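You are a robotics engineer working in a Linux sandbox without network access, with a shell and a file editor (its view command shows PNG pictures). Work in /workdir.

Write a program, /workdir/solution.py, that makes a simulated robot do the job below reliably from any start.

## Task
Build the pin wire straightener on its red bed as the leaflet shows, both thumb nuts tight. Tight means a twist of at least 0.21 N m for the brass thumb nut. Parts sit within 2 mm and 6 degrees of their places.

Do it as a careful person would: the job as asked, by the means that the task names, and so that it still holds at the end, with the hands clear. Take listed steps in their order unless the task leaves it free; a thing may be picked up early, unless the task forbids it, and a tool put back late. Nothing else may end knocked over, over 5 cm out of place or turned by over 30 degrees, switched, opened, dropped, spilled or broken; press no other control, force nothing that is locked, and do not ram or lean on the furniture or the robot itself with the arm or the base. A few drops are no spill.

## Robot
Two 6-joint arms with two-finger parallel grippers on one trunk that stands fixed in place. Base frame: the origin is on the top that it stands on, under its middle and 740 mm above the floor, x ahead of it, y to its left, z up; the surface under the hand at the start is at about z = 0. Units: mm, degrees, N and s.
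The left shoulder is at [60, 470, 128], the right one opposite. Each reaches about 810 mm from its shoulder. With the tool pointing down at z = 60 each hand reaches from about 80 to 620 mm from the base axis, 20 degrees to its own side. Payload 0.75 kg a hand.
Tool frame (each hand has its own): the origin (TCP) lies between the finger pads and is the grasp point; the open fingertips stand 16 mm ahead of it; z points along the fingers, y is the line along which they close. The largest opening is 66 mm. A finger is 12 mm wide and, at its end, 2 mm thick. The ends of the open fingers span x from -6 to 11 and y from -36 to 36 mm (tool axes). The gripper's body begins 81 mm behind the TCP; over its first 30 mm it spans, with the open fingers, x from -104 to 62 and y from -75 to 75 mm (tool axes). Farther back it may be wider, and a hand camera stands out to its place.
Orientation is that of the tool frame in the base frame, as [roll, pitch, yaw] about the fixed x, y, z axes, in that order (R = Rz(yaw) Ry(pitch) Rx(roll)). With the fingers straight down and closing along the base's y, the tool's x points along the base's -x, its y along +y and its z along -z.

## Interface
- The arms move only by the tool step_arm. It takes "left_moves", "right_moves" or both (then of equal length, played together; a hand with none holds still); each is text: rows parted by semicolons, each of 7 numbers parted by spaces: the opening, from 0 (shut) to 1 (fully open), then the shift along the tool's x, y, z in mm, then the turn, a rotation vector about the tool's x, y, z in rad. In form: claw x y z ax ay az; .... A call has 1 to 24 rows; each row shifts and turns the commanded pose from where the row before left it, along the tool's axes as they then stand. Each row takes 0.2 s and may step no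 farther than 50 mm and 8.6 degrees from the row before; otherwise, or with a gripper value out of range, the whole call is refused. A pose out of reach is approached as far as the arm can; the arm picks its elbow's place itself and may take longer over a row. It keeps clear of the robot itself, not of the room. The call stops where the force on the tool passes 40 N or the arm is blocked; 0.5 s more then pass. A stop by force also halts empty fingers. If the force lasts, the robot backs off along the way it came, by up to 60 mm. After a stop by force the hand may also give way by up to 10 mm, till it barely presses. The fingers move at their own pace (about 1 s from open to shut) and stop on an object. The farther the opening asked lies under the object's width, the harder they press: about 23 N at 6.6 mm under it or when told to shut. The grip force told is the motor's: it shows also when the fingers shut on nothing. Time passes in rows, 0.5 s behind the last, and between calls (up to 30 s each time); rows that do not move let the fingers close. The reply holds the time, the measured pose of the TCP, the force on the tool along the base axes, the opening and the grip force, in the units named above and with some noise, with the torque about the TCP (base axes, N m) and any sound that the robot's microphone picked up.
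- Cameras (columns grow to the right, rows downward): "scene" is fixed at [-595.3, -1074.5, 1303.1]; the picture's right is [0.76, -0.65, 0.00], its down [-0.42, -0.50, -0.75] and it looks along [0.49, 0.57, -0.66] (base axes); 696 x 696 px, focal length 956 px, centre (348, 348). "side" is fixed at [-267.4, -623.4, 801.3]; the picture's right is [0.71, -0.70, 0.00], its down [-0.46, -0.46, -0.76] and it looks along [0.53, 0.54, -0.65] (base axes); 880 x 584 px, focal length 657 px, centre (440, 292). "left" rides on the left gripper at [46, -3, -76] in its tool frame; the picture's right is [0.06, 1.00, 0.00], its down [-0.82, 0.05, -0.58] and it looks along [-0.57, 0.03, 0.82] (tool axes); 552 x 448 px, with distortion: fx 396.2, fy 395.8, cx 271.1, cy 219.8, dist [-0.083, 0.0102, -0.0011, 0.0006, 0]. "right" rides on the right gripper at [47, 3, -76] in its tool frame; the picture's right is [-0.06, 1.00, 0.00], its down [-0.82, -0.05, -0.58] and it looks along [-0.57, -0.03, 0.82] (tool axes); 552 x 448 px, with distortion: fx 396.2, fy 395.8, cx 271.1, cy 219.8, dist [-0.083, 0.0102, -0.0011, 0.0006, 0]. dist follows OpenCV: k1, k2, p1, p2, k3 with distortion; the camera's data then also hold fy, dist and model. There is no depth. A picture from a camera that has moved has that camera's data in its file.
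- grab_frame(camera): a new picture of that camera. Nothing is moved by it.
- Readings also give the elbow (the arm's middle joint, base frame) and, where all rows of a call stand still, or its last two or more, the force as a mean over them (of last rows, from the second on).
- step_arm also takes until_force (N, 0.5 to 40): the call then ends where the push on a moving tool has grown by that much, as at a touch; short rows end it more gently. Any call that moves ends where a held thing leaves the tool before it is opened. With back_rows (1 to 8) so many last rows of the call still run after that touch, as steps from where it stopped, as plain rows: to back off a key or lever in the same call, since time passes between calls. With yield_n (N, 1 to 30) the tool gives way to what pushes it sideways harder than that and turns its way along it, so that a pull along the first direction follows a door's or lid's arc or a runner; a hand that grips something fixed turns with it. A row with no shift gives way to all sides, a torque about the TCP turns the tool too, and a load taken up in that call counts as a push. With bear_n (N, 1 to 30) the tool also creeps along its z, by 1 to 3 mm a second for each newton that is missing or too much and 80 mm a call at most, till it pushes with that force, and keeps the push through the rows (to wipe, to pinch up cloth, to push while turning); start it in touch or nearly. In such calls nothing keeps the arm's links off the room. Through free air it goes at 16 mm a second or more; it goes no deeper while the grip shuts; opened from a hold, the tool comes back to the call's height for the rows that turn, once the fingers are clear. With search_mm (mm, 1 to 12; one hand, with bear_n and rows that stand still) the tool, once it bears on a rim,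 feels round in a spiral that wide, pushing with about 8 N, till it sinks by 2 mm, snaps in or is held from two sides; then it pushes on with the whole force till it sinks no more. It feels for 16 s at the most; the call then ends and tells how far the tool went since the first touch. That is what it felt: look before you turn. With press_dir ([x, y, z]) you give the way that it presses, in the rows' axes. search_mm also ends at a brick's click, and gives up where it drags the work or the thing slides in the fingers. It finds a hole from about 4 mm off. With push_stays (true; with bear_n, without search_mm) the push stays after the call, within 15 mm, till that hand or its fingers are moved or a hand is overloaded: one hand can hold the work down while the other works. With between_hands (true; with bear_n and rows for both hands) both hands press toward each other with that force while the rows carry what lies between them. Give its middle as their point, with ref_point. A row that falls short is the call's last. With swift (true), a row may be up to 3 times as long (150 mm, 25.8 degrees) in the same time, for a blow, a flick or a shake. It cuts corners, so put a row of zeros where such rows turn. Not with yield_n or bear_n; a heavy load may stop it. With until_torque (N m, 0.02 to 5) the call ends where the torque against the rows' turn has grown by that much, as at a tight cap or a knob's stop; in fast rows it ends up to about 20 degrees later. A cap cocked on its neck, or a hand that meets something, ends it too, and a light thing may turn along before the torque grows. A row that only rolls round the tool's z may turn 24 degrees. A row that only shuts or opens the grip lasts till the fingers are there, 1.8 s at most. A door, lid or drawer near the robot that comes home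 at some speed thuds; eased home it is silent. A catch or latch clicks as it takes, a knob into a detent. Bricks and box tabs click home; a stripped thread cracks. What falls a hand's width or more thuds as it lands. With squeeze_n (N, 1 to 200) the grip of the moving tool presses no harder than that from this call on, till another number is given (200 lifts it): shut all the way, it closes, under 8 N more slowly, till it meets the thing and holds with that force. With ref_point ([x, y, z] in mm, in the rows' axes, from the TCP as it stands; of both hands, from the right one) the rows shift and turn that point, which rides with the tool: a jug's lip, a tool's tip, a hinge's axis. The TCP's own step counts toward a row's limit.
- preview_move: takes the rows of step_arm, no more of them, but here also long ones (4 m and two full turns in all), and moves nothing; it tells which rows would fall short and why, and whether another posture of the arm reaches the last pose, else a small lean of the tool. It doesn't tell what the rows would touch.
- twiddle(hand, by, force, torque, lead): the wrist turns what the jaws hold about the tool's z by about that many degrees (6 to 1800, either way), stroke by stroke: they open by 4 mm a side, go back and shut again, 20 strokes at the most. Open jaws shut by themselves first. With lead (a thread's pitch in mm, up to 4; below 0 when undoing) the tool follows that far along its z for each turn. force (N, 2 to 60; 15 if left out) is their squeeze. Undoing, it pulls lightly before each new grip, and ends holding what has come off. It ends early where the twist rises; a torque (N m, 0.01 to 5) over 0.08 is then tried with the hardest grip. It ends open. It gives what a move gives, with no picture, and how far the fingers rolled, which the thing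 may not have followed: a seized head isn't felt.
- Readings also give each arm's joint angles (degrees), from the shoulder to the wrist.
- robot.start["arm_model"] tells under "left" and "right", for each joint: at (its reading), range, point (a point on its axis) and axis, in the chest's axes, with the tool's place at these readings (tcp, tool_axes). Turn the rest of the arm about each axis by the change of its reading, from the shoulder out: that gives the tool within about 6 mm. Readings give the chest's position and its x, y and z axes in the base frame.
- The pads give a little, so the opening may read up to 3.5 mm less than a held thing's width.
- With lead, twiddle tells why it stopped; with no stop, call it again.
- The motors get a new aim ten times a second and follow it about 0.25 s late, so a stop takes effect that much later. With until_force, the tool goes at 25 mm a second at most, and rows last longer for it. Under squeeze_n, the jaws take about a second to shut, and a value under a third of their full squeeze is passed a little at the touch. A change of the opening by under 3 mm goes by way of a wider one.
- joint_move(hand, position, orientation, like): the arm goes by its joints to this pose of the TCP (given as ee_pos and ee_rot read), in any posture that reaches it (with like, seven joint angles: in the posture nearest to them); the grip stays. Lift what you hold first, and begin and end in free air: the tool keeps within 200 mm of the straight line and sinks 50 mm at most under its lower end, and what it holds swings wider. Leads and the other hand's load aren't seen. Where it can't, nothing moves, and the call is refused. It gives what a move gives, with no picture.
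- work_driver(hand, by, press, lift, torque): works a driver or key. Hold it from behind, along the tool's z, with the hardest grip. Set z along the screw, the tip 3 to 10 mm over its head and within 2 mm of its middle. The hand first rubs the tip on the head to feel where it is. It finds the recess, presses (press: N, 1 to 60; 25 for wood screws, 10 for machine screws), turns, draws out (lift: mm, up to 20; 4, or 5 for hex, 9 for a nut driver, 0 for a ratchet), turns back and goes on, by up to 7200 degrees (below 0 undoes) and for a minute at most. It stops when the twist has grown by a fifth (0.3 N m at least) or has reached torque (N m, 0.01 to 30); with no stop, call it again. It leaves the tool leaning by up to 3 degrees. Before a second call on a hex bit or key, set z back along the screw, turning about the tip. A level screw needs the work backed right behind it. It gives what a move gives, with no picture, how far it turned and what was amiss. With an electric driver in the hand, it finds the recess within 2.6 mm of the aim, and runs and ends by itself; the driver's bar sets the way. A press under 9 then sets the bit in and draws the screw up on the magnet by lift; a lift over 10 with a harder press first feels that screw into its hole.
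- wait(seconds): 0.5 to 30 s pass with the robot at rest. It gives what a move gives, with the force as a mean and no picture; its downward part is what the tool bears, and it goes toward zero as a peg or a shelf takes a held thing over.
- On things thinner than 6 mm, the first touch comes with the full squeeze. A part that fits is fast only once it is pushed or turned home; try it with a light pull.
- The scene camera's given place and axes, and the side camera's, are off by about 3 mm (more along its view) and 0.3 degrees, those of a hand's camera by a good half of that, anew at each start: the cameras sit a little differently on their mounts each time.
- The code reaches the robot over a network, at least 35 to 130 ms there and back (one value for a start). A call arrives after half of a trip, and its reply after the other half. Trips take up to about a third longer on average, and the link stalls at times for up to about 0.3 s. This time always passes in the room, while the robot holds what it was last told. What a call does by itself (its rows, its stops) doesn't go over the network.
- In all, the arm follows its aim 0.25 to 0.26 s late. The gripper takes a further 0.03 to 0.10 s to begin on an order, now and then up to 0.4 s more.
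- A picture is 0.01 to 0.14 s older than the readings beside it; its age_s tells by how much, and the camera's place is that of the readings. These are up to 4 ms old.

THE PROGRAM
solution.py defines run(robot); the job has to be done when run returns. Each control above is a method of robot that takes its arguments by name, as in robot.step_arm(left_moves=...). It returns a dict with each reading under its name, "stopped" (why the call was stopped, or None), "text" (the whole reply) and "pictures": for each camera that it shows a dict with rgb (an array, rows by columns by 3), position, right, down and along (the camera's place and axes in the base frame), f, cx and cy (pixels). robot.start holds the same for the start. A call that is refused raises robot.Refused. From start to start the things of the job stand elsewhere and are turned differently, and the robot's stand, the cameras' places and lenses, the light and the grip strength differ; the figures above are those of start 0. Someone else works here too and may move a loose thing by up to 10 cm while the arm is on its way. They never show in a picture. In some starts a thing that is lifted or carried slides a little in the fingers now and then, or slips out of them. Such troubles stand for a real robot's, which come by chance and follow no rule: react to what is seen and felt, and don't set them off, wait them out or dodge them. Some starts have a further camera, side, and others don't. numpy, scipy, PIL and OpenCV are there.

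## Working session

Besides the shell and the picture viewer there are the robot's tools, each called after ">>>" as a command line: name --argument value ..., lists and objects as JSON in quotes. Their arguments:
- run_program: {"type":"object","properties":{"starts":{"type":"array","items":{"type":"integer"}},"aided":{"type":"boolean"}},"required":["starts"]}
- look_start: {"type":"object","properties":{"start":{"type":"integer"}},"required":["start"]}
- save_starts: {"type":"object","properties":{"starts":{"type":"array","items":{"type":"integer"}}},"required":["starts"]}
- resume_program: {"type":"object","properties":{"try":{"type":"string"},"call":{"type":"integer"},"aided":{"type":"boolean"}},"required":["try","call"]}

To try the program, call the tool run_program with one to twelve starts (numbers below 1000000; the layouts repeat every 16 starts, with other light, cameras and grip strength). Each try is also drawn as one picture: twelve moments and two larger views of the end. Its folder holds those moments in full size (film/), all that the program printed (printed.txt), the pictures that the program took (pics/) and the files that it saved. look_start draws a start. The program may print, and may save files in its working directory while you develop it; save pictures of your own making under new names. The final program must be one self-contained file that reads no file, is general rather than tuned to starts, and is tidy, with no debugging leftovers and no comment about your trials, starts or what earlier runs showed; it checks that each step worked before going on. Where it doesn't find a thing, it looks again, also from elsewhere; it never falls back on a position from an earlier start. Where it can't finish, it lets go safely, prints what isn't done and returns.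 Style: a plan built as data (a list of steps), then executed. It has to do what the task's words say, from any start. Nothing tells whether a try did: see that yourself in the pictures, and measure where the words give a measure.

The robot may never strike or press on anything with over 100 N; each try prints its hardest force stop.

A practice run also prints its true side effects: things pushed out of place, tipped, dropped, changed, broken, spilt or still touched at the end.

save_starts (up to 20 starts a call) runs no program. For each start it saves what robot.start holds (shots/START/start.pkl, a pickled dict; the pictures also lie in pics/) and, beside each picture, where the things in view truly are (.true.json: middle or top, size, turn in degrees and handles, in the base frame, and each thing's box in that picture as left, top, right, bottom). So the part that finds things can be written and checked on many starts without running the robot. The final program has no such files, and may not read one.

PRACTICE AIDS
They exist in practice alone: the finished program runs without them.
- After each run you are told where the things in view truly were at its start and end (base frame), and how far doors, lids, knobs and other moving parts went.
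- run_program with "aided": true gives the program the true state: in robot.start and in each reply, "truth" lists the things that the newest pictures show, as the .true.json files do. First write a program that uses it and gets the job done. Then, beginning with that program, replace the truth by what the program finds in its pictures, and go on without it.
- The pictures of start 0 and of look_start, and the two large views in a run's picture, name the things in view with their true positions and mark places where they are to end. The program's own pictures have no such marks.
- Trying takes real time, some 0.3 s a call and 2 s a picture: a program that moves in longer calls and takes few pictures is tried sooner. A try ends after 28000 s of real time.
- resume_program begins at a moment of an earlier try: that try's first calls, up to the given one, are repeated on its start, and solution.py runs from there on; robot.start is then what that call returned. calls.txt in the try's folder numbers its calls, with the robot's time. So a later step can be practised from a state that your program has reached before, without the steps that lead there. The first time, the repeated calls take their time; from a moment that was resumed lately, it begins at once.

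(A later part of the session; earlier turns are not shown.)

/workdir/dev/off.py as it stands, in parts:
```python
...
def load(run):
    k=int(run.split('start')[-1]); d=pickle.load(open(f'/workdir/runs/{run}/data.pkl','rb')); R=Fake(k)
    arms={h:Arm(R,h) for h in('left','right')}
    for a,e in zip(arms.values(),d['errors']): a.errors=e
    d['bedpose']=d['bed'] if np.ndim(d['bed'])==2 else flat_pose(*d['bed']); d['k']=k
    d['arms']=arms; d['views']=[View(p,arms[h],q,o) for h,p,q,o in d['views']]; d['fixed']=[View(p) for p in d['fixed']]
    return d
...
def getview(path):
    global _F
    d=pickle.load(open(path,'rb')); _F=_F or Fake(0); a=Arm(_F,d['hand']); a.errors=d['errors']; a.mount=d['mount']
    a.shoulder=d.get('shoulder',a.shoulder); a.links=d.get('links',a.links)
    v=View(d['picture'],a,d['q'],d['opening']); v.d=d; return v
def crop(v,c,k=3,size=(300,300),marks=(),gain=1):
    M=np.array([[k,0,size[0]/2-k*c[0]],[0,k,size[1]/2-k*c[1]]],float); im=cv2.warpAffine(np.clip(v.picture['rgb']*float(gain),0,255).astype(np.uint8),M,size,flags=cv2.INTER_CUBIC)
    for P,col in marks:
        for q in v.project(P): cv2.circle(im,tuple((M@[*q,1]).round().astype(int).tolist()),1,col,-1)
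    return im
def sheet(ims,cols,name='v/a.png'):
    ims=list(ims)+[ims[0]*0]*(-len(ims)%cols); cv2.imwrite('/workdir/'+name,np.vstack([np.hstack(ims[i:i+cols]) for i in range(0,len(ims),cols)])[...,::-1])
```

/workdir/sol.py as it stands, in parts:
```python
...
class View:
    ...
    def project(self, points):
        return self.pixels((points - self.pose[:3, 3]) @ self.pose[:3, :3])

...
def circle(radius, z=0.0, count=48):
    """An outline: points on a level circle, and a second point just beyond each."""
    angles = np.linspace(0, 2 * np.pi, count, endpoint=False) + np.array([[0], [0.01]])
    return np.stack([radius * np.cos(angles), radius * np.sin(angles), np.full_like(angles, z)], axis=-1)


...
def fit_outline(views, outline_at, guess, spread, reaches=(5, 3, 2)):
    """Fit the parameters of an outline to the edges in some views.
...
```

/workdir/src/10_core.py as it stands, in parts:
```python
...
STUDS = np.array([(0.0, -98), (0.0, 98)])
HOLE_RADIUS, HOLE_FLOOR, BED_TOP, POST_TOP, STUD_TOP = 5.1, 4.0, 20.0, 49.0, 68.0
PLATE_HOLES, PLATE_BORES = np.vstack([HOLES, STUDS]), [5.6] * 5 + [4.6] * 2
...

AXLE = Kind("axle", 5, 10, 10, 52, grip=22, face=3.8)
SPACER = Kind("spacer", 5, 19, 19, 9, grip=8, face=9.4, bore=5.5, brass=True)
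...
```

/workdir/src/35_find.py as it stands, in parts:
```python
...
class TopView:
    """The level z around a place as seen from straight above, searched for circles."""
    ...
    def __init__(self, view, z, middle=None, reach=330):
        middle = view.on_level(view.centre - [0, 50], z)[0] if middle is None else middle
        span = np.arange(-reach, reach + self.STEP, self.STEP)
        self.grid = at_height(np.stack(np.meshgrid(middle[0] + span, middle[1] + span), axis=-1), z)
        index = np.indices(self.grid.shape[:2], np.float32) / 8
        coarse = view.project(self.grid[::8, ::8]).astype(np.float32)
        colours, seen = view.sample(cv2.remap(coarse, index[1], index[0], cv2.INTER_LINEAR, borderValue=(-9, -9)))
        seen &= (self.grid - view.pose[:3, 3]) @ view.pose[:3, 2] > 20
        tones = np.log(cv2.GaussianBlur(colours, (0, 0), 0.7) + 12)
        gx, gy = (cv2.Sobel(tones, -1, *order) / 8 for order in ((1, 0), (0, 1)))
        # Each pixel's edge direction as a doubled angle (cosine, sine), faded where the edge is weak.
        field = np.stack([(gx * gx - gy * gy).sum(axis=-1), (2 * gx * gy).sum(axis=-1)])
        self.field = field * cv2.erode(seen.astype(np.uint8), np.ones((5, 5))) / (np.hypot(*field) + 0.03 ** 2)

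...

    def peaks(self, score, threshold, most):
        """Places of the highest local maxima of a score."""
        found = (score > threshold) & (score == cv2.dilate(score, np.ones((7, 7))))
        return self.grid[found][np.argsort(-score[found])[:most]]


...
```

```bash
cd /workdir; cat src/50_survey.py src/60_build.py dev/harness.py dev/t_all.py dev/t_servo.py dev/off.py build.sh
```

```text
# ---------------------------------------------------------------------------------------
# Getting about, and looking around
# ---------------------------------------------------------------------------------------

# Views of the bed for calibration: yaw off the arm's heading, lean, and the camera's distance.
BED_VIEWS = [(0, 5, 290), (40, -5, 250), (-25, -5, 270), (60, 10, 210), (30, 25, 260), (0, 20, 210),
             (-35, 25, 270), (-50, 5, 230), (-20, 10, 190), (15, -8, 195), (25, 5, 340)]
BEST_RAY = np.array([-np.sin(np.radians(25)), 0, np.cos(np.radians(25))])
TRAVEL_GAP = 25.0


class Scout:
    """Moves the arms between places without touching anything, and keeps the bench's map."""

    def __init__(self, robot):
        self.robot = robot
        self.arms = [Arm(robot, hand) for hand in ("left", "right")]
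        self.bench = Bench([arm.shoulder for arm in self.arms])
        self.fixed_cameras = [name for name in ("scene", "side") if name in robot.start["pictures"]]
        self.views, self.sightings, self.spots = [], [], {}

    # Getting about

    def gaps(self, arm, q):
        """How far an arm, with what it holds, keeps from everything at each row of joint angles."""
        points = hand_points(arm.opening, arm.held)
        return np.minimum(clearance(arm, q, points, self.bench.solids(), TRAVEL_GAP),
                          apply(arm.pose_at(q), points)[..., 2].min(axis=1))

    def travel(self, arm, pose):
        """Bring an arm to a pose by the first route that keeps clear, with the other arm out of the way."""
        for other in self.arms:
            if other is not arm and self.in_the_way(other):
                self.swing(other, self.parking(other))
        self.swing(arm, pose)

    def swing(self, arm, pose):
        def raised(q, height):
            tool = arm.pose_at(q)
            return arm.joints_for(shift(UP * max(height - tool[2, 3], 0)) @ tool)

        def tucked(q):
            tool = tool_pose(at_height(arm.shoulder + apply(turn("z", q[0]), [290, 0, 0]), 230), q[0] - q[5])
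            return arm.joints_for(tool)

        start, goal = arm.q, arm.joints_for(pose)
        if not np.isfinite(goal).all():
            raise Trouble("a pose is out of reach")
        routes = [[]] + [[raised(start, height), raised(goal, height)] for height in (130, 180)]
        routes += [[raised(start, 150), tucked(start), tucked(goal), raised(goal, 150)]]
        best, widest = None, -np.inf
        for route in routes:
            corners = [q for q in [start, *route, goal] if np.isfinite(q).all()]
            path = np.vstack([np.linspace(a, b, 2 + int(np.abs(b - a).max() / 2)) for a, b in zip(corners, corners[1:])])
            gaps = self.gaps(arm, path)
            # Near its ends a route may keep as close as they are.
            places = arm.pose_at(path)[:, :3, 3]
            needed = np.minimum.reduce([gaps[end] + 0.15 * norm(places - places[end]) for end in (0, -1)])
            spare = (gaps - np.minimum(needed, TRAVEL_GAP)).min()
            if spare > widest:
                best, widest, narrowest = path, spare, gaps[1:].min() - min(gaps[0], 0)
            if spare > -2:
                break
        LOG("  swing", arm.hand, pose[:3, 3], len(route), round(widest, 1), round(narrowest, 1))
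        if narrowest < -1:
            raise Trouble("there is no clear way")
        if arm.follow(best)["stopped"]:
            raise Trouble("the arm was stopped on its way")

    @staticmethod
    def parking(arm):
        return tool_pose(at_height(arm.shoulder + [240, -30 * arm.side, 0], 260), 0)

    def in_the_way(self, arm):
        return norm(arm.pose[:3, 3] - self.parking(arm)[:3, 3]) > 40

    def park(self):
        for arm in sorted(self.arms, key=lambda arm: -arm.pose[2, 3]):
            if self.in_the_way(arm):
                self.swing(arm, self.parking(arm))

    def look_from(self, arm, pose, opening=FULL_OPENING):
        arm.opening = opening
        self.travel(arm, pose)
        return arm.look()

    def viewpoint(self, arm, target, yaw, lean, distance):
        """A reachable, clear pose near the wished one from which the hand's camera sees a target, or None."""
        options = itertools.product((0, -15, 15, -30, 30), (0, 6, 12, 20, 28), (0, 25, 50, 90, 140))
        options = np.array(sorted(options, key=lambda option: np.abs(option) @ [1, 1.5, 0.5]))
        poses = tool_pose(target, yaw + options[:, 0], lean + options[:, 1],
                          arm.mount[:3, 3] + BEST_RAY * (distance + options[:, 2:]))
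        for pose in poses[arm.reaches(poses, 6)]:
            if self.gaps(arm, arm.joints_for(pose)[None])[0] >= TRAVEL_GAP:
                return pose
        return None

    # Looking around

    def find_bed(self):
        """Rough places of the bed and the leaflet from the fixed cameras, and again with the arms out of their view."""
        views = [View(self.robot.start["pictures"][name]) for name in self.fixed_cameras]
        for _ in range(2):
            candidates = bed_candidates(views)
            self.bench.bed = flat_pose(*(candidates[0] if candidates else (300, 0)), 0)
            self.bench.leaflet = find_leaflet(views)
            if not any(map(self.in_the_way, self.arms)):
                break
            self.park()
            views = [View(self.robot.grab_frame(camera=name)["pictures"][name]) for name in self.fixed_cameras]
        self.views = views

    def calibrate_arms(self):
        """Look at the bare bed's holes from many sides with each arm, the nearer one first."""
        for arm in sorted(self.arms, key=lambda arm: norm(arm.shoulder - self.bench.bed[:3, 3])):
            count = 0
            for turned, lean, distance in BED_VIEWS:
                target = at_height(self.bench.bed[:3, 3], BED_TOP)
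                pose = self.viewpoint(arm, target, arm.heading_to(target) + turned * arm.side, lean, distance)
                if pose is None:
                    continue
                view = self.look_from(arm, pose)
                arm.learn_bias(view)
                self.views.append(view)
                pixels = find_holes(view, self.bench.bed, trusted=count >= 3)
                LOG(" bedview", arm.hand, turned, lean, distance, None if pixels is None else np.isfinite(pixels).sum() // 2)
                if pixels is not None:
                    self.sightings.append((view, pixels))
                    count += 1
                    if count <= 4:
                        self.bench.bed, _ = calibrate(self.arms, self.sightings, self.bench.bed)
            if count < 4:
                raise Trouble(f"the {arm.hand} hand's camera does not find the bed's holes")
            self.bench.bed, misfit = calibrate(self.arms, self.sightings, self.bench.bed)
            LOG("calib", arm.hand, count, misfit, self.bench.bed[:2, 3], yaw_of(self.bench.bed), arm.errors)
        for view in self.views:
            view.update()
        self.bench.leaflet = find_leaflet(self.views)

    def note_rings(self, view, middle=None, reach=330):
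        """Enter the loose rings that a view shows into the map; gives those parts."""
        noted = []
        for kind, place, quality in find_rings(view, RINGS, middle, reach):
            if not self.bench.in_work_area(place, -50) or self.bench.on_fixture(place):
                continue
            quality *= min(1.0, (300 / norm(place - view.pose[:3, 3])) ** 0.5)
            part = next((part for part in self.bench.parts if part.kind in RINGS and not part.built
                         and norm(part.place[:2] - place[:2]) < 16), None)
            if part is None:
                part = Part(kind, shift(place), quality)
                self.bench.parts.append(part)
            elif quality >= part.quality - 0.05 or (part.kind is kind and view.arm and middle is not None):
                part.kind, part.pose, part.quality = kind, shift(place), quality
            noted.append(part)
        return noted

    def note_pattern(self, view, find, pattern, needed):
        """Add a view's spots to those that its arm has seen; gives the pattern's pose once enough of it is among them."""
        spots = self.spots.setdefault((view.arm.hand, find.__name__), [])
        for spot in find(view):
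            if self.bench.in_work_area(spot) and not self.bench.on_fixture(spot):
                spots[:] = [other for other in spots[-60:] if norm(other - spot) > 4] + [spot]
        pose, count = match_pattern(np.reshape(spots, (-1, 3)), pattern, 3.0)
        return flat_pose(*pose) if count >= needed else None

    def note_view(self, view):
        bench = self.bench
        if view.arm is None:
            self.note_rings(view, bench.bed[:3, 3], 520)
            return
        self.note_rings(view)
        if bench.rack is None:
            bench.rack = self.note_pattern(view, find_axle_tops, RACK_SLOTS, 5)
            if bench.rack is not None:
                bench.parts += [Part(AXLE, bench.rack @ shift([*slot, RACK_FLOOR + AXLE.height])) for slot in RACK_SLOTS]
        if bench.stand is None:
            bench.stand = self.note_pattern(view, find_plate_holes, PLATE_HOLES, 6)
            if bench.stand is not None:
                bench.parts.append(Part(PLATE, bench.stand @ shift(UP * (STAND_TOP + PLATE.height))))

    def missing(self, kinds):
        return [kind for kind in kinds if sum(part.kind is kind for part in self.bench.parts) < kind.count]

    def search(self, kinds, earlier=(), most=30):
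        """Take the views that show most of what is least seen so far, until all parts of these kinds are found."""
        grid = at_height(np.mgrid[20:700:35, -900:900:35].reshape(2, -1).T, 15)
        grid = grid[self.bench.in_work_area(grid, 60)]
        grid = grid[np.min([solid.distance(grid) for solid in self.bench.solids()[:-len(self.bench.parts) or None]], axis=0) > -10]
        options = []
        for arm in self.arms:
            headings, radii, turns, leans = np.mgrid[-105:46:15, 210:520:75, -135:136:45, -15:16:15].reshape(4, -1)
            places = arm.shoulder + radii[:, None] * turn("z", headings * arm.side)[:, :3, 0]
            poses = tool_pose(at_height(places, 235), headings * arm.side + turns, leans)
            poses = poses[arm.reaches(poses, 5)]
            arm.opening = FULL_OPENING
            poses = poses[self.gaps(arm, arm.joints_for(poses)) >= TRAVEL_GAP]
            lens = next(view for view in self.views if view.arm is arm)
            options += [(arm, pose, shown) for pose, shown in zip(poses, lens.shows(poses @ arm.camera_in_tool(), grid))]
        unseen = np.prod([1 - 0.7 * view.shows(view.pose[None], grid)[0] for view in earlier if view.arm] + [np.ones(len(grid))], axis=0)
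        for _ in range(most):
            if not self.missing(kinds):
                return
            gains = [(shown @ unseen) * (1.0 if self.in_the_way(arm) else 0.7) for arm, _, shown in options]
            arm, pose, shown = options.pop(int(np.argmax(gains)))
            view = self.look_from(arm, pose)
            self.views.append(view)
            self.note_view(view)
            unseen *= 1 - 0.7 * shown
            LOG(" search", arm.hand, pose[:3, 3], round(max(gains), 1), [kind.name for kind in self.missing(kinds)])

    def survey(self):
        for view in reversed(self.views):
            self.note_view(view)
        self.search((AXLE, PLATE) + RINGS, self.views)
        self.bench.leaflet = find_leaflet(self.views)


# ---------------------------------------------------------------------------------------
# Taking a part and putting it in its place
# ---------------------------------------------------------------------------------------

@dataclass(frozen=True)
class Step:
    """One part to put on the bed."""
    kind: Kind
    seat: tuple  # its place in the bed's frame
    entry: float  # height of its underside where it first meets the hole, axle or stud
    floor: float  # height of its underside at the end

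    def __str__(self):
        return f"{self.kind.name} at ({self.seat[0]:g}, {self.seat[1]:g})"


AXLE_TOP = HOLE_FLOOR + AXLE.height
PLAN = ([Step(AXLE, tuple(hole), BED_TOP, HOLE_FLOOR) for hole in HOLES]
        + [Step(SPACER, tuple(hole), AXLE_TOP, BED_TOP) for hole in HOLES]
        + [Step(ROLLER, tuple(hole), AXLE_TOP, BED_TOP + SPACER.height) for hole in HOLES[[2, 1, 3, 0, 4]]]
        + [Step(PLATE, (0, 0), STUD_TOP, POST_TOP)]
        + [Step(NUT, tuple(stud), STUD_TOP, POST_TOP + PLATE.height) for stud in STUDS])


class Builder(Scout):

    def goal(self, step, underside=None):
        """The pose of a step's part with its underside at a height; by default, in its place."""
        underside = step.floor if underside is None else underside
        return self.bench.bed @ shift([*step.seat, underside + step.kind.height])

    def sight(self, part, view):
        """Correct a part's place from a close view; gives whether it is there."""
        kind, outline = part.kind, face_outline(part.kind)
        if kind in RINGS:
            if part not in self.note_rings(view, part.place, 110):
                return False
        elif kind is AXLE:
            top = TopView(view, part.place[2], part.place, 25)
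            peaks = top.peaks(top.roundness(4.3), 0.3, 1)
            if not len(peaks):
                return False
            part.pose = shift(peaks[0])
        spread, reaches = ([2, 2, 2, 1], (12, 6, 3, 2)) if kind is PLATE else ([2, 2, 1e-3, 1e-3], (4, 3, 2))
        change, support = fit_outline([view], lambda v: apply(part.pose @ nudge(v[:3], UP * v[3]), outline), np.zeros(4), np.array(spread), reaches)
        part.pose = part.pose @ nudge(change[:3], UP * change[3])
        LOG("  sight", kind.name, part.place, change, support)
        return support > 0.4

    def take(self, part, stance):
        arm, kind = stance.arm, part.kind
        view = self.look_from(arm, stance.tool(kind, part.place) @ shift(-UP * LOOK_BACK), kind.width + PICK_GAP)
        before = part.place.copy()
        found = self.sight(part, view)
        keep_view("look_" + kind.name, view, part=part.pose)
        if not found:
            raise Trouble(f"the {kind.name} is not where it was")
        if kind is PLATE:
            stance.yaw += (yaw_of(part.pose) - stance.yaw + 90) % 180 - 90
        grasp = stance.tool(kind, part.place)
        tip = [0, 0, FINGER_TIP]
        near = grasp @ shift(-UP * (kind.grip + 6))
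        arm.move(near, 12)
        arm.steer(near, tip, 0.8, 3)
        arm.move(grasp, 6)
        arm.steer(grasp, tip, 1.2, 2)
        keep_view("open_" + kind.name, arm.look(), part=part.pose)
        arm.set_opening(0)
        arm.rest(2)
        LOG("  grip", arm.width, arm.reply[arm.hand + "_finger_force"], (inverse(grasp) @ arm.pose)[:3, 3])
        if abs(arm.width - kind.width + 1.5) > 3.5:
            raise Trouble(f"the fingers did not close on the {kind.name}")
        in_tool = inverse(arm.pose) @ shift(part.place) @ turn("z", stance.yaw)
        lean = np.degrees(np.arctan2(-in_tool[0, 2], -in_tool[2, 2]))
        part.pose = shift(in_tool[:3, 3] * [1, 0, 1]) @ turn("y", lean - 180) @ turn("z", 90 * (kind is PLATE))
        self.bench.parts.remove(part)
        arm.held = part
        keep_view("shut_" + kind.name, arm.look(), held=part.pose)
        arm.lift(LIFT, 10)

    def put(self, step, stance):
        arm, kind = stance.arm, step.kind
        part = arm.held

        def tool_at(underside):
            return shift(self.goal(step, underside)[:3, 3]) @ turn("z", stance.yaw) @ inverse(part.pose)

        def underside():
            return apply(arm.pose, foot)

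        self.travel(arm, tool_at(step.entry + HOVER))
        view = arm.look()
        keep_view("hover_" + kind.name, view, held=part.pose, bed=self.bench.bed)
        foot = apply(part.pose, -UP * kind.height)
        for height, tolerance, tries in ((9, 0.6, 1), (3, 0.3, 6)):
            arm.move(tool_at(step.entry + height), 5)
            arm.steer(tool_at(step.entry + height), foot, tolerance, tries)
        keep_view("aim_" + kind.name, arm.look(), held=part.pose, bed=self.bench.bed)
        checkpoint(self, "aim")
        for height in (step.entry - 3, step.entry - 8, step.floor - 1):
            if kind is NUT and height < step.entry - 3:
                break
            arm.move(tool_at(height), 3 if height > step.floor else 6)
            LOG("  down", height, underside() - apply(tool_at(height), foot), arm.reply[arm.hand + "_contact_force"])
        if kind is AXLE:
            for height in (step.floor - 6, step.floor - 12):
                arm.move(tool_at(height), 3)
                LOG("  push", height, underside(), arm.reply[arm.hand + "_contact_force"])
            arm.move(tool_at(underside()[2] + 0.01), 3)
        keep_view("down_" + kind.name, arm.look(), held=part.pose, bed=self.bench.bed)
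        if kind is NUT:
            for _ in range(5):
                reply = self.robot.twiddle(hand=arm.hand, by=1800, force=15, torque=0.35, lead=1.25)
                arm.take_reply(reply)
                LOG("  twiddle", underside(), reply["text"])
                keep_view("twiddle", arm.look(), held=part.pose, bed=self.bench.bed)
                if reply["stopped"]:
                    break
        arm.set_opening(kind.width + RELEASE_GAP)
        arm.held, part.pose, part.built = None, self.goal(step), True
        self.bench.parts.append(part)
        arm.lift(step.entry - step.floor + HOVER + 15, 10)
        keep_view("done_" + kind.name, arm.look(), part=part.pose, bed=self.bench.bed)

    def do(self, step):
        goal, rise = self.goal(step), step.entry - step.floor + HOVER
        part = min(self.bench.loose(step.kind), key=lambda part: norm(part.place - goal[:3, 3]))
        plan = plan_transfer(self.arms, self.bench, part, goal, rise, [0.0] if step.kind is NUT else LEANS)
        if plan is None:
            raise Trouble("no arm can take it there")
        LOG("STEP", step, part.place, [(s.arm.hand, s.lean, s.yaw, round(s.cost, 1)) for s in plan])
        self.take(part, plan[0])
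        self.put(step, plan[1])



# ---- dev harness
import pickle,time,os,traceback
np.set_printoptions(precision=2,suppress=True,linewidth=190)
_out=None; _R=None
def LOG(*a):
    global _out
    if _out is None: _out=open('out.txt','w')
    print(f'[{_R.n} {_R.t:.0f}]' if _R else '',*[round(float(x),2) if isinstance(x,(float,np.floating)) else x for x in a],file=_out,flush=True)
class Proxy:
    def __init__(s,r,n=0): s.r=r; s.n=n; s.t=0; s.start=r.start; s.Refused=r.Refused; s.pics=0
    def __getattr__(s,k):
        f=getattr(s.r,k)
        def g(**kw):
            rep=f(**kw); s.n+=1; s.t=rep.get('time',s.t)
            if k not in('step_arm','grab_frame') or rep.get('stopped') or len(kw)>1: LOG('    >',k,{a:b for a,b in kw.items() if 'moves' not in a},'::',rep['text'].split('\n')[0][:300] if not rep.get('stopped') else rep['stopped'])
            return rep
        return g
def keep(name,obj):
    pickle.dump(obj,open(name+'.pkl','wb'))
def keep_view(tag,v,**extra):
    keep(f'view_{_R.n:04d}_{tag}',dict(picture=v.picture,hand=v.arm.hand,q=v.q,opening=v.opening,errors=v.arm.errors,mount=v.arm.mount,shoulder=v.arm.shoulder,links=v.arm.links,**extra))
def checkpoint(b,tag):
    rob=b.robot; b.robot=None
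    for a in b.arms: a.robot=None
    views,si=b.views,b.sightings; b.views=[next(v for v in views if v.arm is a) for a in b.arms]; b.sightings=[]
    def cv(o):
        if isinstance(o,Kind): return ('K',o.name)
    class Pk(pickle.Pickler):
        def persistent_id(s,o): return ('K',o.name) if isinstance(o,Kind) else ('C',o.__name__) if isinstance(o,type) and o.__name__ in globals() and globals()[o.__name__] is o and o.__name__!='Rotation' else None
    Pk(open(f'ck_{_R.n:04d}_{tag}.pkl','wb')).dump(b); b.robot=rob; b.views,b.sightings=views,si
    for a in b.arms: a.robot=rob
def restore(path,robot=None):
    class Up(pickle.Unpickler):
        def persistent_load(s,i): return globals()[i[1]] if i[0]=='C' else next(k for k in(AXLE,PLATE)+RINGS if k.name==i[1])
    b=Up(open(path,'rb')).load(); b.robot=robot
    for a in b.arms: a.robot=robot
    return b
def run(robot):
    global _R
    _R=robot=Proxy(robot); b=Builder(robot)
    b.find_bed(); b.calibrate_arms(); b.survey(); checkpoint(b,'survey')
    for p in b.bench.parts: LOG(p.kind.name,p.place,p.quality)
    try:
        for i,step in enumerate(PLAN[:5]):
            b.do(step); checkpoint(b,f'step{i}')
    except Trouble as e: print('trouble',e)
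def jac(arm,point):
    T0=arm.pose; Ts=arm.pose_at(arm.q+np.eye(6)*0.01)
    return np.column_stack([(apply(Ts,point)-apply(T0,point)),np.degrees(Rotation.from_matrix(Ts[:,:3,:3]@T0[:3,:3].T).as_rotvec())]).T/0.01
SUB=np.array(list(itertools.product((0,1),repeat=6)),bool)
def step(arm,pose,point,mode,rows,zs,D):
    e=np.append(apply(pose,point)-apply(arm.pose,point),np.degrees(Rotation.from_matrix(pose[:3,:3]@arm.pose[:3,:3].T).as_rotvec()))
    J=jac(arm,point); W=1/np.array([.25,.25,zs,.6,.6,.6]); A=J*W[:,None]; b=e*W
    if mode=='sub':
        best=None
        for m in SUB:
            dq=np.zeros(6); dq[m]=np.linalg.solve(A[:,m].T@A[:,m]+np.eye(m.sum())*1.0,A[:,m].T@b)
            slack=np.where(dq>0,arm.lag-LAG_FORWARD,arm.lag-LAG_BACK)*m
            sig=(0.02+0.1*np.abs(slack)+0.08*np.abs(dq))*m
            c=((A@dq-b)**2).sum()+((A*sig)**2).sum()
            if best is None or c<best[0]: best=(c,dq,slack)
        _,dq,slack=best; d=dq+0.85*slack
    elif mode=='plain':
        dq=np.linalg.solve(A.T@A+np.eye(6),A.T@b); d=dq
    else:
        dq=np.linalg.solve(A.T@A+np.eye(6),A.T@b); d=dq+0.6*np.where(dq>0,arm.lag-LAG_FORWARD,arm.lag-LAG_BACK)*np.clip(np.abs(dq)/0.15,0,1)
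    q0,l0=arm.q.copy(),arm.lag.copy(); a0=q0-l0
    arm.send([a0+d*(i+1)/rows for i in range(rows)])
    D.append(dict(q0=q0,lag=l0,d=d,dq=dq,q1=arm.q.copy(),rows=rows,mode=mode,e=e,J=J,hand=arm.hand,t=_R.t))
def run(robot):
    global _R
    _R=robot=Proxy(robot); b=Builder(robot); b.find_bed(); rng=np.random.default_rng(int(abs(robot.start['left_ee_pos'][0])*10)); D=[]; RES=[]
    point=np.array([3,0,30.]); a=b.arms[0]
    for trial in range(36):
        if trial==24: a=b.arms[1]
        x,y,lean=[(310,-60,15),(300,60,0),(320,220,0),(330,-100,25)][rng.integers(4)]
        y*=a.side; yaw=a.heading_to([x,y])+rng.uniform(-30,30); P=np.array([x,y,110.])+rng.normal(size=3)*8
        T=lambda h: tool_pose(P+UP*h,yaw,lean,point)
        if not a.reaches(T(60),2): continue
        b.travel(a,shift([-30,40*a.side,0])@T(60)); b.travel(a,T(20))
        mode,rows=[('sub',1),('sub',3),('plain',1),('plain',3),('half',1),('half',3)][trial%6]; E=[]
        miss=lambda: apply(a.pose,point)-P
        for h in(13,9,6,3.5,2.5,2,2,2):
            step(a,T(min(h,miss()[2]) if miss()[2]>1.5 else h),point,mode,rows,1.0,D); E.append(norm(miss()[:2]))
            if h<3 and E[-1]<0.35: break
        z0=miss()[2]; step(a,T(z0-4),point,mode,rows,0.5,D)
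        RES.append((mode,rows,E,norm(miss()[:2]),z0,miss()[2]-z0,angle_of(inverse(T(0))@a.pose))); LOG(mode,rows,(x,y,lean),np.array(E),*RES[-1][3:])
    keep('servo',(D,RES))
import sys,pickle,json,glob,time; sys.path.insert(0,'/workdir')
from sol import *
np.set_printoptions(precision=2,suppress=True,linewidth=170)
class Fake:
    def __init__(s,k): s.start=pickle.load(open(f'/workdir/shots/{k}/start.pkl','rb'))
def load(run):
    k=int(run.split('start')[-1]); d=pickle.load(open(f'/workdir/runs/{run}/data.pkl','rb')); R=Fake(k)
    arms={h:Arm(R,h) for h in('left','right')}
    for a,e in zip(arms.values(),d['errors']): a.errors=e
    d['bedpose']=d['bed'] if np.ndim(d['bed'])==2 else flat_pose(*d['bed']); d['k']=k
    d['arms']=arms; d['views']=[View(p,arms[h],q,o) for h,p,q,o in d['views']]; d['fixed']=[View(p) for p in d['fixed']]
    return d
def truth(k):
    T={}
    for f in glob.glob(f'/workdir/shots/{k%16}/pics/*.true.json'):
        d=json.load(open(f))
        for t in (d if isinstance(d,list) else d.get('things',d.get('truth'))): T[(t['name'],tuple(np.round(t['centre']).astype(int)))]=t
    return [(n,np.array(t['centre'])) for (n,_),t in T.items()]
def true_bench(k):
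    R=Fake(k); arms=[Arm(R,h) for h in('left','right')]; T=truth(k); B=Bench([a.shoulder for a in arms])
    ax=np.mean([c for n,c in T if 'axle' in n],axis=0); 
    pl=[c for n,c in T if 'plate' in n]; bed=pl[0][:2]-[70,-290] if pl else ax[:2]-[50,280]
    B.bed=flat_pose(*bed,0); B.rack=flat_pose(*(bed+[50,280]),0); B.stand=flat_pose(*(bed+[70,-290]),0)
    B.leaflet=find_leaflet([View(p) for c,p in R.start['pictures'].items() if c in('scene','side')])
    B.parts=[Part(AXLE,B.rack@shift([*s,60])) for s in RACK_SLOTS]+[Part(PLATE,B.stand@shift([0,0,24]))]
    for n,c in T:
        for kd in(SPACER,ROLLER):
            if kd.name in n and 'axle' not in n: B.parts.append(Part(kd,shift([*c[:2],kd.height])))
    return arms,B
_F=None
def getview(path):
    global _F
    d=pickle.load(open(path,'rb')); _F=_F or Fake(0); a=Arm(_F,d['hand']); a.errors=d['errors']; a.mount=d['mount']
    a.shoulder=d.get('shoulder',a.shoulder); a.links=d.get('links',a.links)
    v=View(d['picture'],a,d['q'],d['opening']); v.d=d; return v
def crop(v,c,k=3,size=(300,300),marks=(),gain=1):
    M=np.array([[k,0,size[0]/2-k*c[0]],[0,k,size[1]/2-k*c[1]]],float); im=cv2.warpAffine(np.clip(v.picture['rgb']*float(gain),0,255).astype(np.uint8),M,size,flags=cv2.INTER_CUBIC)
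    for P,col in marks:
        for q in v.project(P): cv2.circle(im,tuple((M@[*q,1]).round().astype(int).tolist()),1,col,-1)
    return im
def sheet(ims,cols,name='v/a.png'):
    ims=list(ims)+[ims[0]*0]*(-len(ims)%cols); cv2.imwrite('/workdir/'+name,np.vstack([np.hstack(ims[i:i+cols]) for i in range(0,len(ims),cols)])[...,::-1])
#!/bin/bash
cd /workdir; cat src/*.py "$@" > solution.py; python3 -m py_compile solution.py; cp solution.py sol.py
```

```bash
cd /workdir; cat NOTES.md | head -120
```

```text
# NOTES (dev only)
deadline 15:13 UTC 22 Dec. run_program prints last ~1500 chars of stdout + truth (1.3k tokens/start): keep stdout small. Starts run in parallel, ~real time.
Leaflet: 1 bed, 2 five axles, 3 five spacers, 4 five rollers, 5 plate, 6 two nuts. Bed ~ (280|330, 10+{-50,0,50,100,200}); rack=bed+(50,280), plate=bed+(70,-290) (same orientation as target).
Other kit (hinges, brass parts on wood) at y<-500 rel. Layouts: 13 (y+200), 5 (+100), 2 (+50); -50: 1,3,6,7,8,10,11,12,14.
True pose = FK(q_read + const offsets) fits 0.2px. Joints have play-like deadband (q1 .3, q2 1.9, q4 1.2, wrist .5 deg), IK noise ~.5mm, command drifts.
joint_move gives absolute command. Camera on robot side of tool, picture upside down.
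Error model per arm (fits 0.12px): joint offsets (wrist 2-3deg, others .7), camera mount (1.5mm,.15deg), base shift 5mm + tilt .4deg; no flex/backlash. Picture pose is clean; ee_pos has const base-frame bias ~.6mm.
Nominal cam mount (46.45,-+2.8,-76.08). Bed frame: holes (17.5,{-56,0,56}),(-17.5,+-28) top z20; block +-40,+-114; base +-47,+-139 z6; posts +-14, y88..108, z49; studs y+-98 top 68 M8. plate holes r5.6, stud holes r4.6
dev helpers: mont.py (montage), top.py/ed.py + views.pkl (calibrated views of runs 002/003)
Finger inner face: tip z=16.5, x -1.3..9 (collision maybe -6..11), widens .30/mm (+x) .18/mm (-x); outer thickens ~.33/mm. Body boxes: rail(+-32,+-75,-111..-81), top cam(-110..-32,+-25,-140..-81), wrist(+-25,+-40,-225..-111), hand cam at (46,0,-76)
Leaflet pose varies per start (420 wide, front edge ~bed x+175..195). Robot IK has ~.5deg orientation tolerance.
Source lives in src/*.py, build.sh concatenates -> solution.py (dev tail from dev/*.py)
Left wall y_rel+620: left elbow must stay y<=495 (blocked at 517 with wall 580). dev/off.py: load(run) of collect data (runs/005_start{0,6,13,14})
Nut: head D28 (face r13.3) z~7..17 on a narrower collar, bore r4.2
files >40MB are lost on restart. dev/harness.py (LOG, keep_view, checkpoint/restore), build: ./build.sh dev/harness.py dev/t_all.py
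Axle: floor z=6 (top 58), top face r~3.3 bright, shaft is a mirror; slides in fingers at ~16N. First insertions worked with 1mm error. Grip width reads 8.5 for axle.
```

```bash
cd /workdir; cat > /tmp/sv.py <<'E'
import pickle,numpy as np,collections
np.set_printoptions(precision=2,suppress=True,linewidth=190)
D=[];R=[]
for r in('008_start2','008_start4'):
    d,res=pickle.load(open(f'runs/{r}/servo.pkl','rb')); D+=d;R+=res
g=collections.defaultdict(list)
for m,rows,E,f,z0,dz,ang in R: g[(m,rows)].append((np.median(E[1:]),min(E),E[-1],f,z0,dz,ang))
for k,v in sorted(g.items()): print(k,len(v),np.median(v,0),np.mean(v,0))
print(len(D))
# per joint: response vs command
d=np.array([x['d'] for x in D]); m=np.array([x['q1']-x['q0'] for x in D])
import matplotlib; matplotlib.use('Agg'); import matplotlib.pyplot as P
f,ax=P.subplots(2,3,figsize=(15,9))
for j in range(6):
    a=ax.flat[j]; a.scatter(d[:,j],m[:,j],s=6,c=[x['rows'] for x in D]); a.grid(); a.set_xlim(-2,2); a.set_ylim(-2,2); a.plot([-2,2],[-2,2],'r',lw=.5)
P.tight_layout(); P.savefig('v/a.png',dpi=70)
E
python3 /tmp/sv.py
```

```text
('half', 1) 12 [ 0.81  0.32  0.46  1.02  2.28 -1.85  0.39] [ 0.87  0.33  0.5   1.11  1.99 -1.85  0.38]
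('half', 3) 11 [ 0.85  0.28  0.3   1.31  2.2  -2.29  0.44] [ 0.86  0.3   0.45  1.22  2.13 -2.7   0.48]
('plain', 1) 10 [ 0.88  0.31  0.73  0.77  1.6  -2.23  0.42] [ 0.85  0.33  0.82  0.98  0.03 -2.13  0.54]
('plain', 3) 10 [ 0.98  0.26  0.26  1.2  -0.02 -1.87  0.6 ] [ 0.93  0.3   0.44  1.2  -0.72 -2.76  0.57]
('sub', 1) 11 [ 0.86  0.38  1.08  1.02  2.17 -3.    2.  ] [ 0.92  0.38  1.    1.06  2.36 -3.22  2.19]
('sub', 3) 10 [ 1.19  0.48  1.25  1.01  2.91 -2.78  2.2 ] [ 1.18  0.52  1.34  0.92  2.96 -3.24  2.38]
526Traceback (most recent call last):
  File "/tmp/sv.py", line 12, in <module>
    import matplotlib; matplotlib.use('Agg'); import matplotlib.pyplot as P
    ^^^^^^^^^^^^^^^^^
ModuleNotFoundError: No module named 'matplotlib'
```

```bash
cd /workdir; cat > dev/plot.py <<'E'
import cv2,numpy as np
def panel(series,xl,yl,size=(420,330),title='',grid=None):
    im=np.full((size[1],size[0],3),255,np.uint8)
    def tp(x,y): return (int((x-xl[0])/(xl[1]-xl[0])*size[0]),int((1-(y-yl[0])/(yl[1]-yl[0]))*size[1]))
    gx,gy=grid or ((xl[1]-xl[0])/8,(yl[1]-yl[0])/8)
    for x in np.arange(np.ceil(xl[0]/gx)*gx,xl[1],gx): cv2.line(im,tp(x,yl[0]),tp(x,yl[1]),(150,)*3 if abs(x)<1e-9 else (225,)*3,1)
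    for y in np.arange(np.ceil(yl[0]/gy)*gy,yl[1],gy): cv2.line(im,tp(xl[0],y),tp(xl[1],y),(150,)*3 if abs(y)<1e-9 else (225,)*3,1)
    for s in series:
        X,Y,c=s[:3]; line=len(s)>3
        pts=[tp(np.clip(x,-1e4,1e4),np.clip(y,-1e4,1e4)) for x,y in zip(X,Y) if np.isfinite(x+y)]
        for i,p in enumerate(pts):
            cv2.circle(im,p,1 if line else 2,c,-1)
            if line and i: cv2.line(im,pts[i-1],p,c,1)
    cv2.putText(im,f'{title} x{xl} y{yl}',(4,14),0,0.42,(0,0,0),1); cv2.rectangle(im,(0,0),(size[0]-1,size[1]-1),(0,0,0),1)
    return im
def save(ims,cols,name='v/a.png'):
    ims=list(ims)+[ims[0]*0]*(-len(ims)%cols); cv2.imwrite('/workdir/'+name,np.vstack([np.hstack(ims[i:i+cols]) for i in range(0,len(ims),cols)])[...,::-1])
E
cat > /tmp/sv.py <<'E'
import pickle,numpy as np,sys
sys.path.insert(0,'dev'); from plot import *
np.set_printoptions(precision=2,suppress=True,linewidth=190)
D=[];R=[]
for r in('008_start2','008_start4'):
    d,res=pickle.load(open(f'runs/{r}/servo.pkl','rb')); D+=d;R+=res
d=np.array([x['d'] for x in D]); m=np.array([x['q1']-x['q0'] for x in D]); l=np.array([x['lag'] for x in D])
LF=np.array([-0.15, -0.25, -0.55, -0.2, -0.25, -0.2]);LB=np.array([0.15, 1.45, 0.6, 0.2, 0.25, 0.2])
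pred=np.clip(l-d,LF,LB)+d-l
pl=np.array([x['mode']=='plain' for x in D])
save([panel([(pred[~pl,j],m[~pl,j],(0,0,255)),(pred[pl,j],m[pl,j],(255,0,0))],(-1,1),(-1,1),title=f'j{j} pred vs moved') for j in range(6)],3)
print(np.median(np.abs(m-pred),0),np.std(m-pred,0))
E
python3 /tmp/sv.py
```

```text
[0.03 0.07 0.16 0.08 0.19 0.11] [0.06 0.16 0.3  0.17 0.29 0.22]
```

View /workdir/v/a.png

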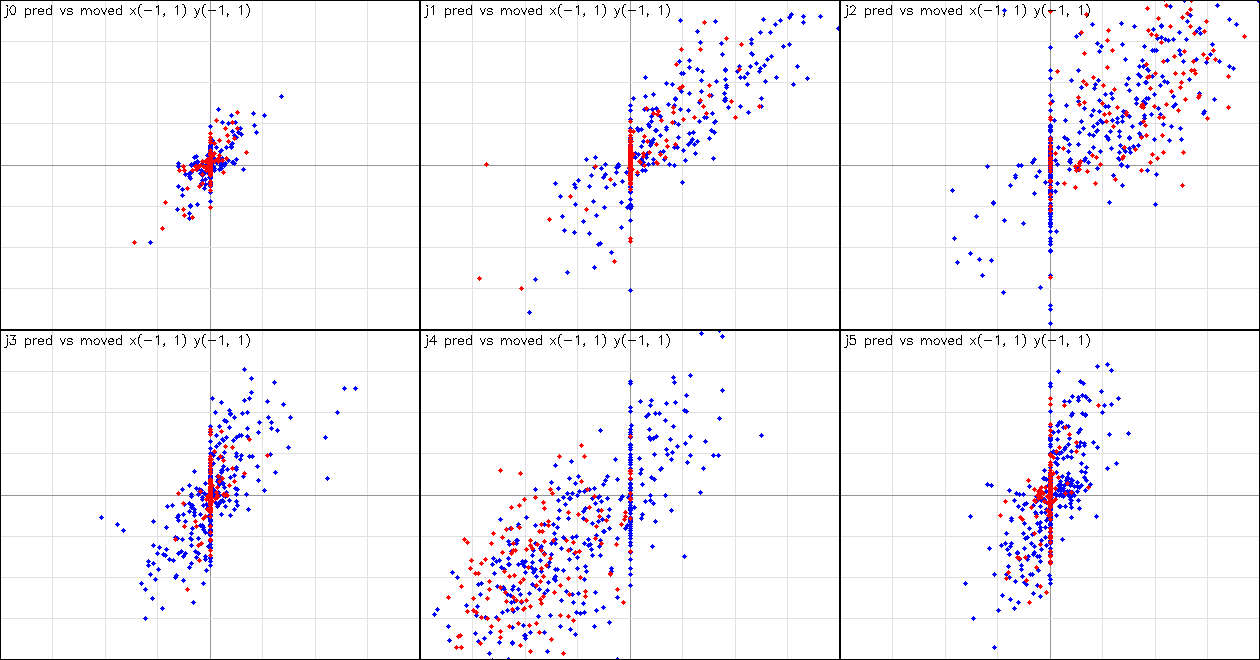

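```bash
cd /workdir; ls runs/007_start14 runs/007_start0 | tr '\n' ' '; cat > /tmp/a.py <<'E'
import sys; sys.path.insert(0,'/workdir/dev'); from off import *
fs=sorted(glob.glob('/workdir/runs/007_start14/view_*.pkl'))[:8]
sheet([cv2.resize(getview(f).picture['rgb'],(414,336),interpolation=cv2.INTER_AREA) for f in fs],4); print([f.split('/')[-1] for f in fs])
E
python3 /tmp/a.py
```

```text
runs/007_start0: calls.txt ck_0133_survey.pkl film film.png out.txt pics printed.txt solution.py view_0136_look_axle.pkl  runs/007_start14: calls.txt ck_0097_survey.pkl ck_0123_aim.pkl ck_0135_step0.pkl ck_0158_aim.pkl ck_0170_step1.pkl film film.png out.txt pics printed.txt solution.py view_0100_look_axle.pkl view_0104_open_axle.pkl view_0108_shut_axle.pkl view_0112_hover_axle.pkl view_0123_aim_axle.pkl view_0131_down_axle.pkl view_0135_done_axle.pkl view_0138_look_axle.pkl view_0145_open_axle.pkl view_0149_shut_axle.pkl view_0153_hover_axle.pkl view_0158_aim_axle.pkl view_0166_down_axle.pkl view_0170_done_axle.pkl view_0173_look_axle.pkl view_0182_open_axle.pkl ['view_0100_look_axle.pkl', 'view_0104_open_axle.pkl', 'view_0108_shut_axle.pkl', 'view_0112_hover_axle.pkl', 'view_0123_aim_axle.pkl', 'view_0131_down_axle.pkl', 'view_0135_done_axle.pkl', 'view_0138_look_axle.pkl']
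```

View /workdir/v/a.png

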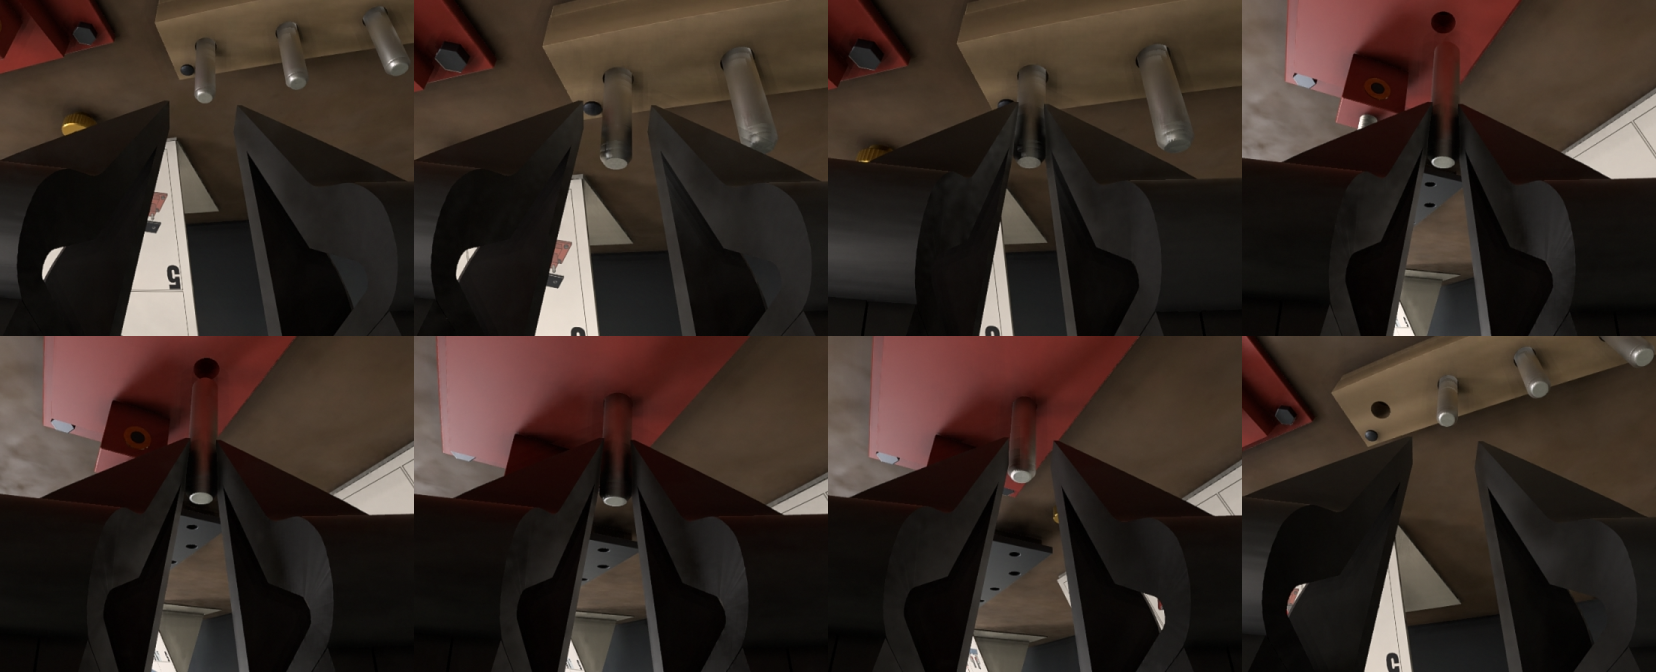

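```bash
cd /workdir; python3 - <<'E'
import re
def sub(f,a,b):
    s=open(f).read(); assert a in s,(f,a); open(f,'w').write(s.replace(a,b))
sub('src/10_core.py','5.1, 4.0, 20.0','5.1, 6.0, 20.0')
sub('src/10_core.py','face=3.8','face=3.3')
sub('src/35_find.py','''        tones = np.log(cv2.GaussianBlur(colours, (0, 0), 0.7) + 12)
''','''        tones = np.log(cv2.GaussianBlur(colours, (0, 0), 0.7) + 12)
        self.paleness = tones.min(axis=-1)
''')
sub('src/35_find.py','''    def peaks(self''','''    def pale_disc(self, radius):
        """For each pixel, how much paler a disc is than most of what lies around it."""
        inside = cv2.GaussianBlur(self.paleness, (0, 0), 0.4 * radius / self.STEP)
        offsets = np.rint(circle((radius + 2.5) / self.STEP, count=12)[0, :, :2]).astype(int)
        return inside - np.sort([np.roll(self.paleness, offset, (0, 1)) for offset in offsets], axis=0)[9]

    def peaks(self''')
E
./build.sh dev/harness.py dev/t_all.py; cat > /tmp/a.py <<'E'
import sys; sys.path.insert(0,'/workdir/dev'); from off import *
fs=sorted(glob.glob('/workdir/runs/007_start*/view_*look_axle.pkl')+glob.glob('/workdir/runs/007_start*/view_*done_axle.pkl')); ims=[]
for f in fs:
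    v=getview(f); P=v.d['part'][:3,3].copy()
    if 'done' in f: P[2]=58
    top=TopView(v,P[2],P,25); s=top.pale_disc(3.3); pk=top.peaks(s,0.1,3); 
    print(f[-22:],P,[(p-P)[:2] for p in pk],np.sort(s[s==cv2.dilate(s,np.ones((7,7)))])[::-1][:3],end=' ')
    x,q=fit_outline([v],lambda x:circle(x[2],pk[0][2])+[x[0],x[1],0],[*pk[0][:2],3.3],np.array([2,2,.5]),(3,2)); print(x-[*P[:2],0],q)
    ims.append(crop(v,v.project(pk[0]),5,(250,250),[(circle(x[2],pk[0][2],16)[0]+[x[0],x[1],0],(0,255,0))]))
sheet(ims,6)
E
python3 /tmp/a.py
```

```text
iew_0136_look_axle.pkl [327.31 209.15  60.  ] [array([-1.25, -1.25]), array([8.75, 6.25]), array([  8.75, -10.  ])] [0.43 0.14 0.14] [-0.68 -0.75  3.03] 0.1875
iew_0100_look_axle.pkl [377.41 152.31  60.  ] [array([-2.5,  0. ]), array([-23.75,  -6.25]), array([-11.25,   1.25])] [0.43 0.21 0.17] [-1.63 -0.19  3.39] 0.4791666666666667
iew_0135_done_axle.pkl [341.72 -98.42  58.  ] [array([-2.5 ,  1.25]), array([21.25, 23.75]), array([ 25. , -17.5])] [0.81 0.5  0.45] [-1.89  1.27  3.49] 0.8611111111111112
iew_0138_look_axle.pkl [377.84 194.1   60.  ] [array([-1.25, -1.25])] [0.52 0.09 0.06] [-0.49  0.22  3.69] 0.7916666666666666
iew_0170_done_axle.pkl [306.87 -70.24  58.  ] [array([-2.5,  0. ]), array([-23.75,  -6.25]), array([ 23.75, -22.5 ])] [0.81 0.39 0.21] [-1.71  0.81  3.28] 0.8541666666666666
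iew_0173_look_axle.pkl [365.05 248.56  60.  ] [array([ 11.25, -12.5 ])] [0.55 0.08 0.06] [ 12.35 -12.27   3.31] 0.4583333333333333
```

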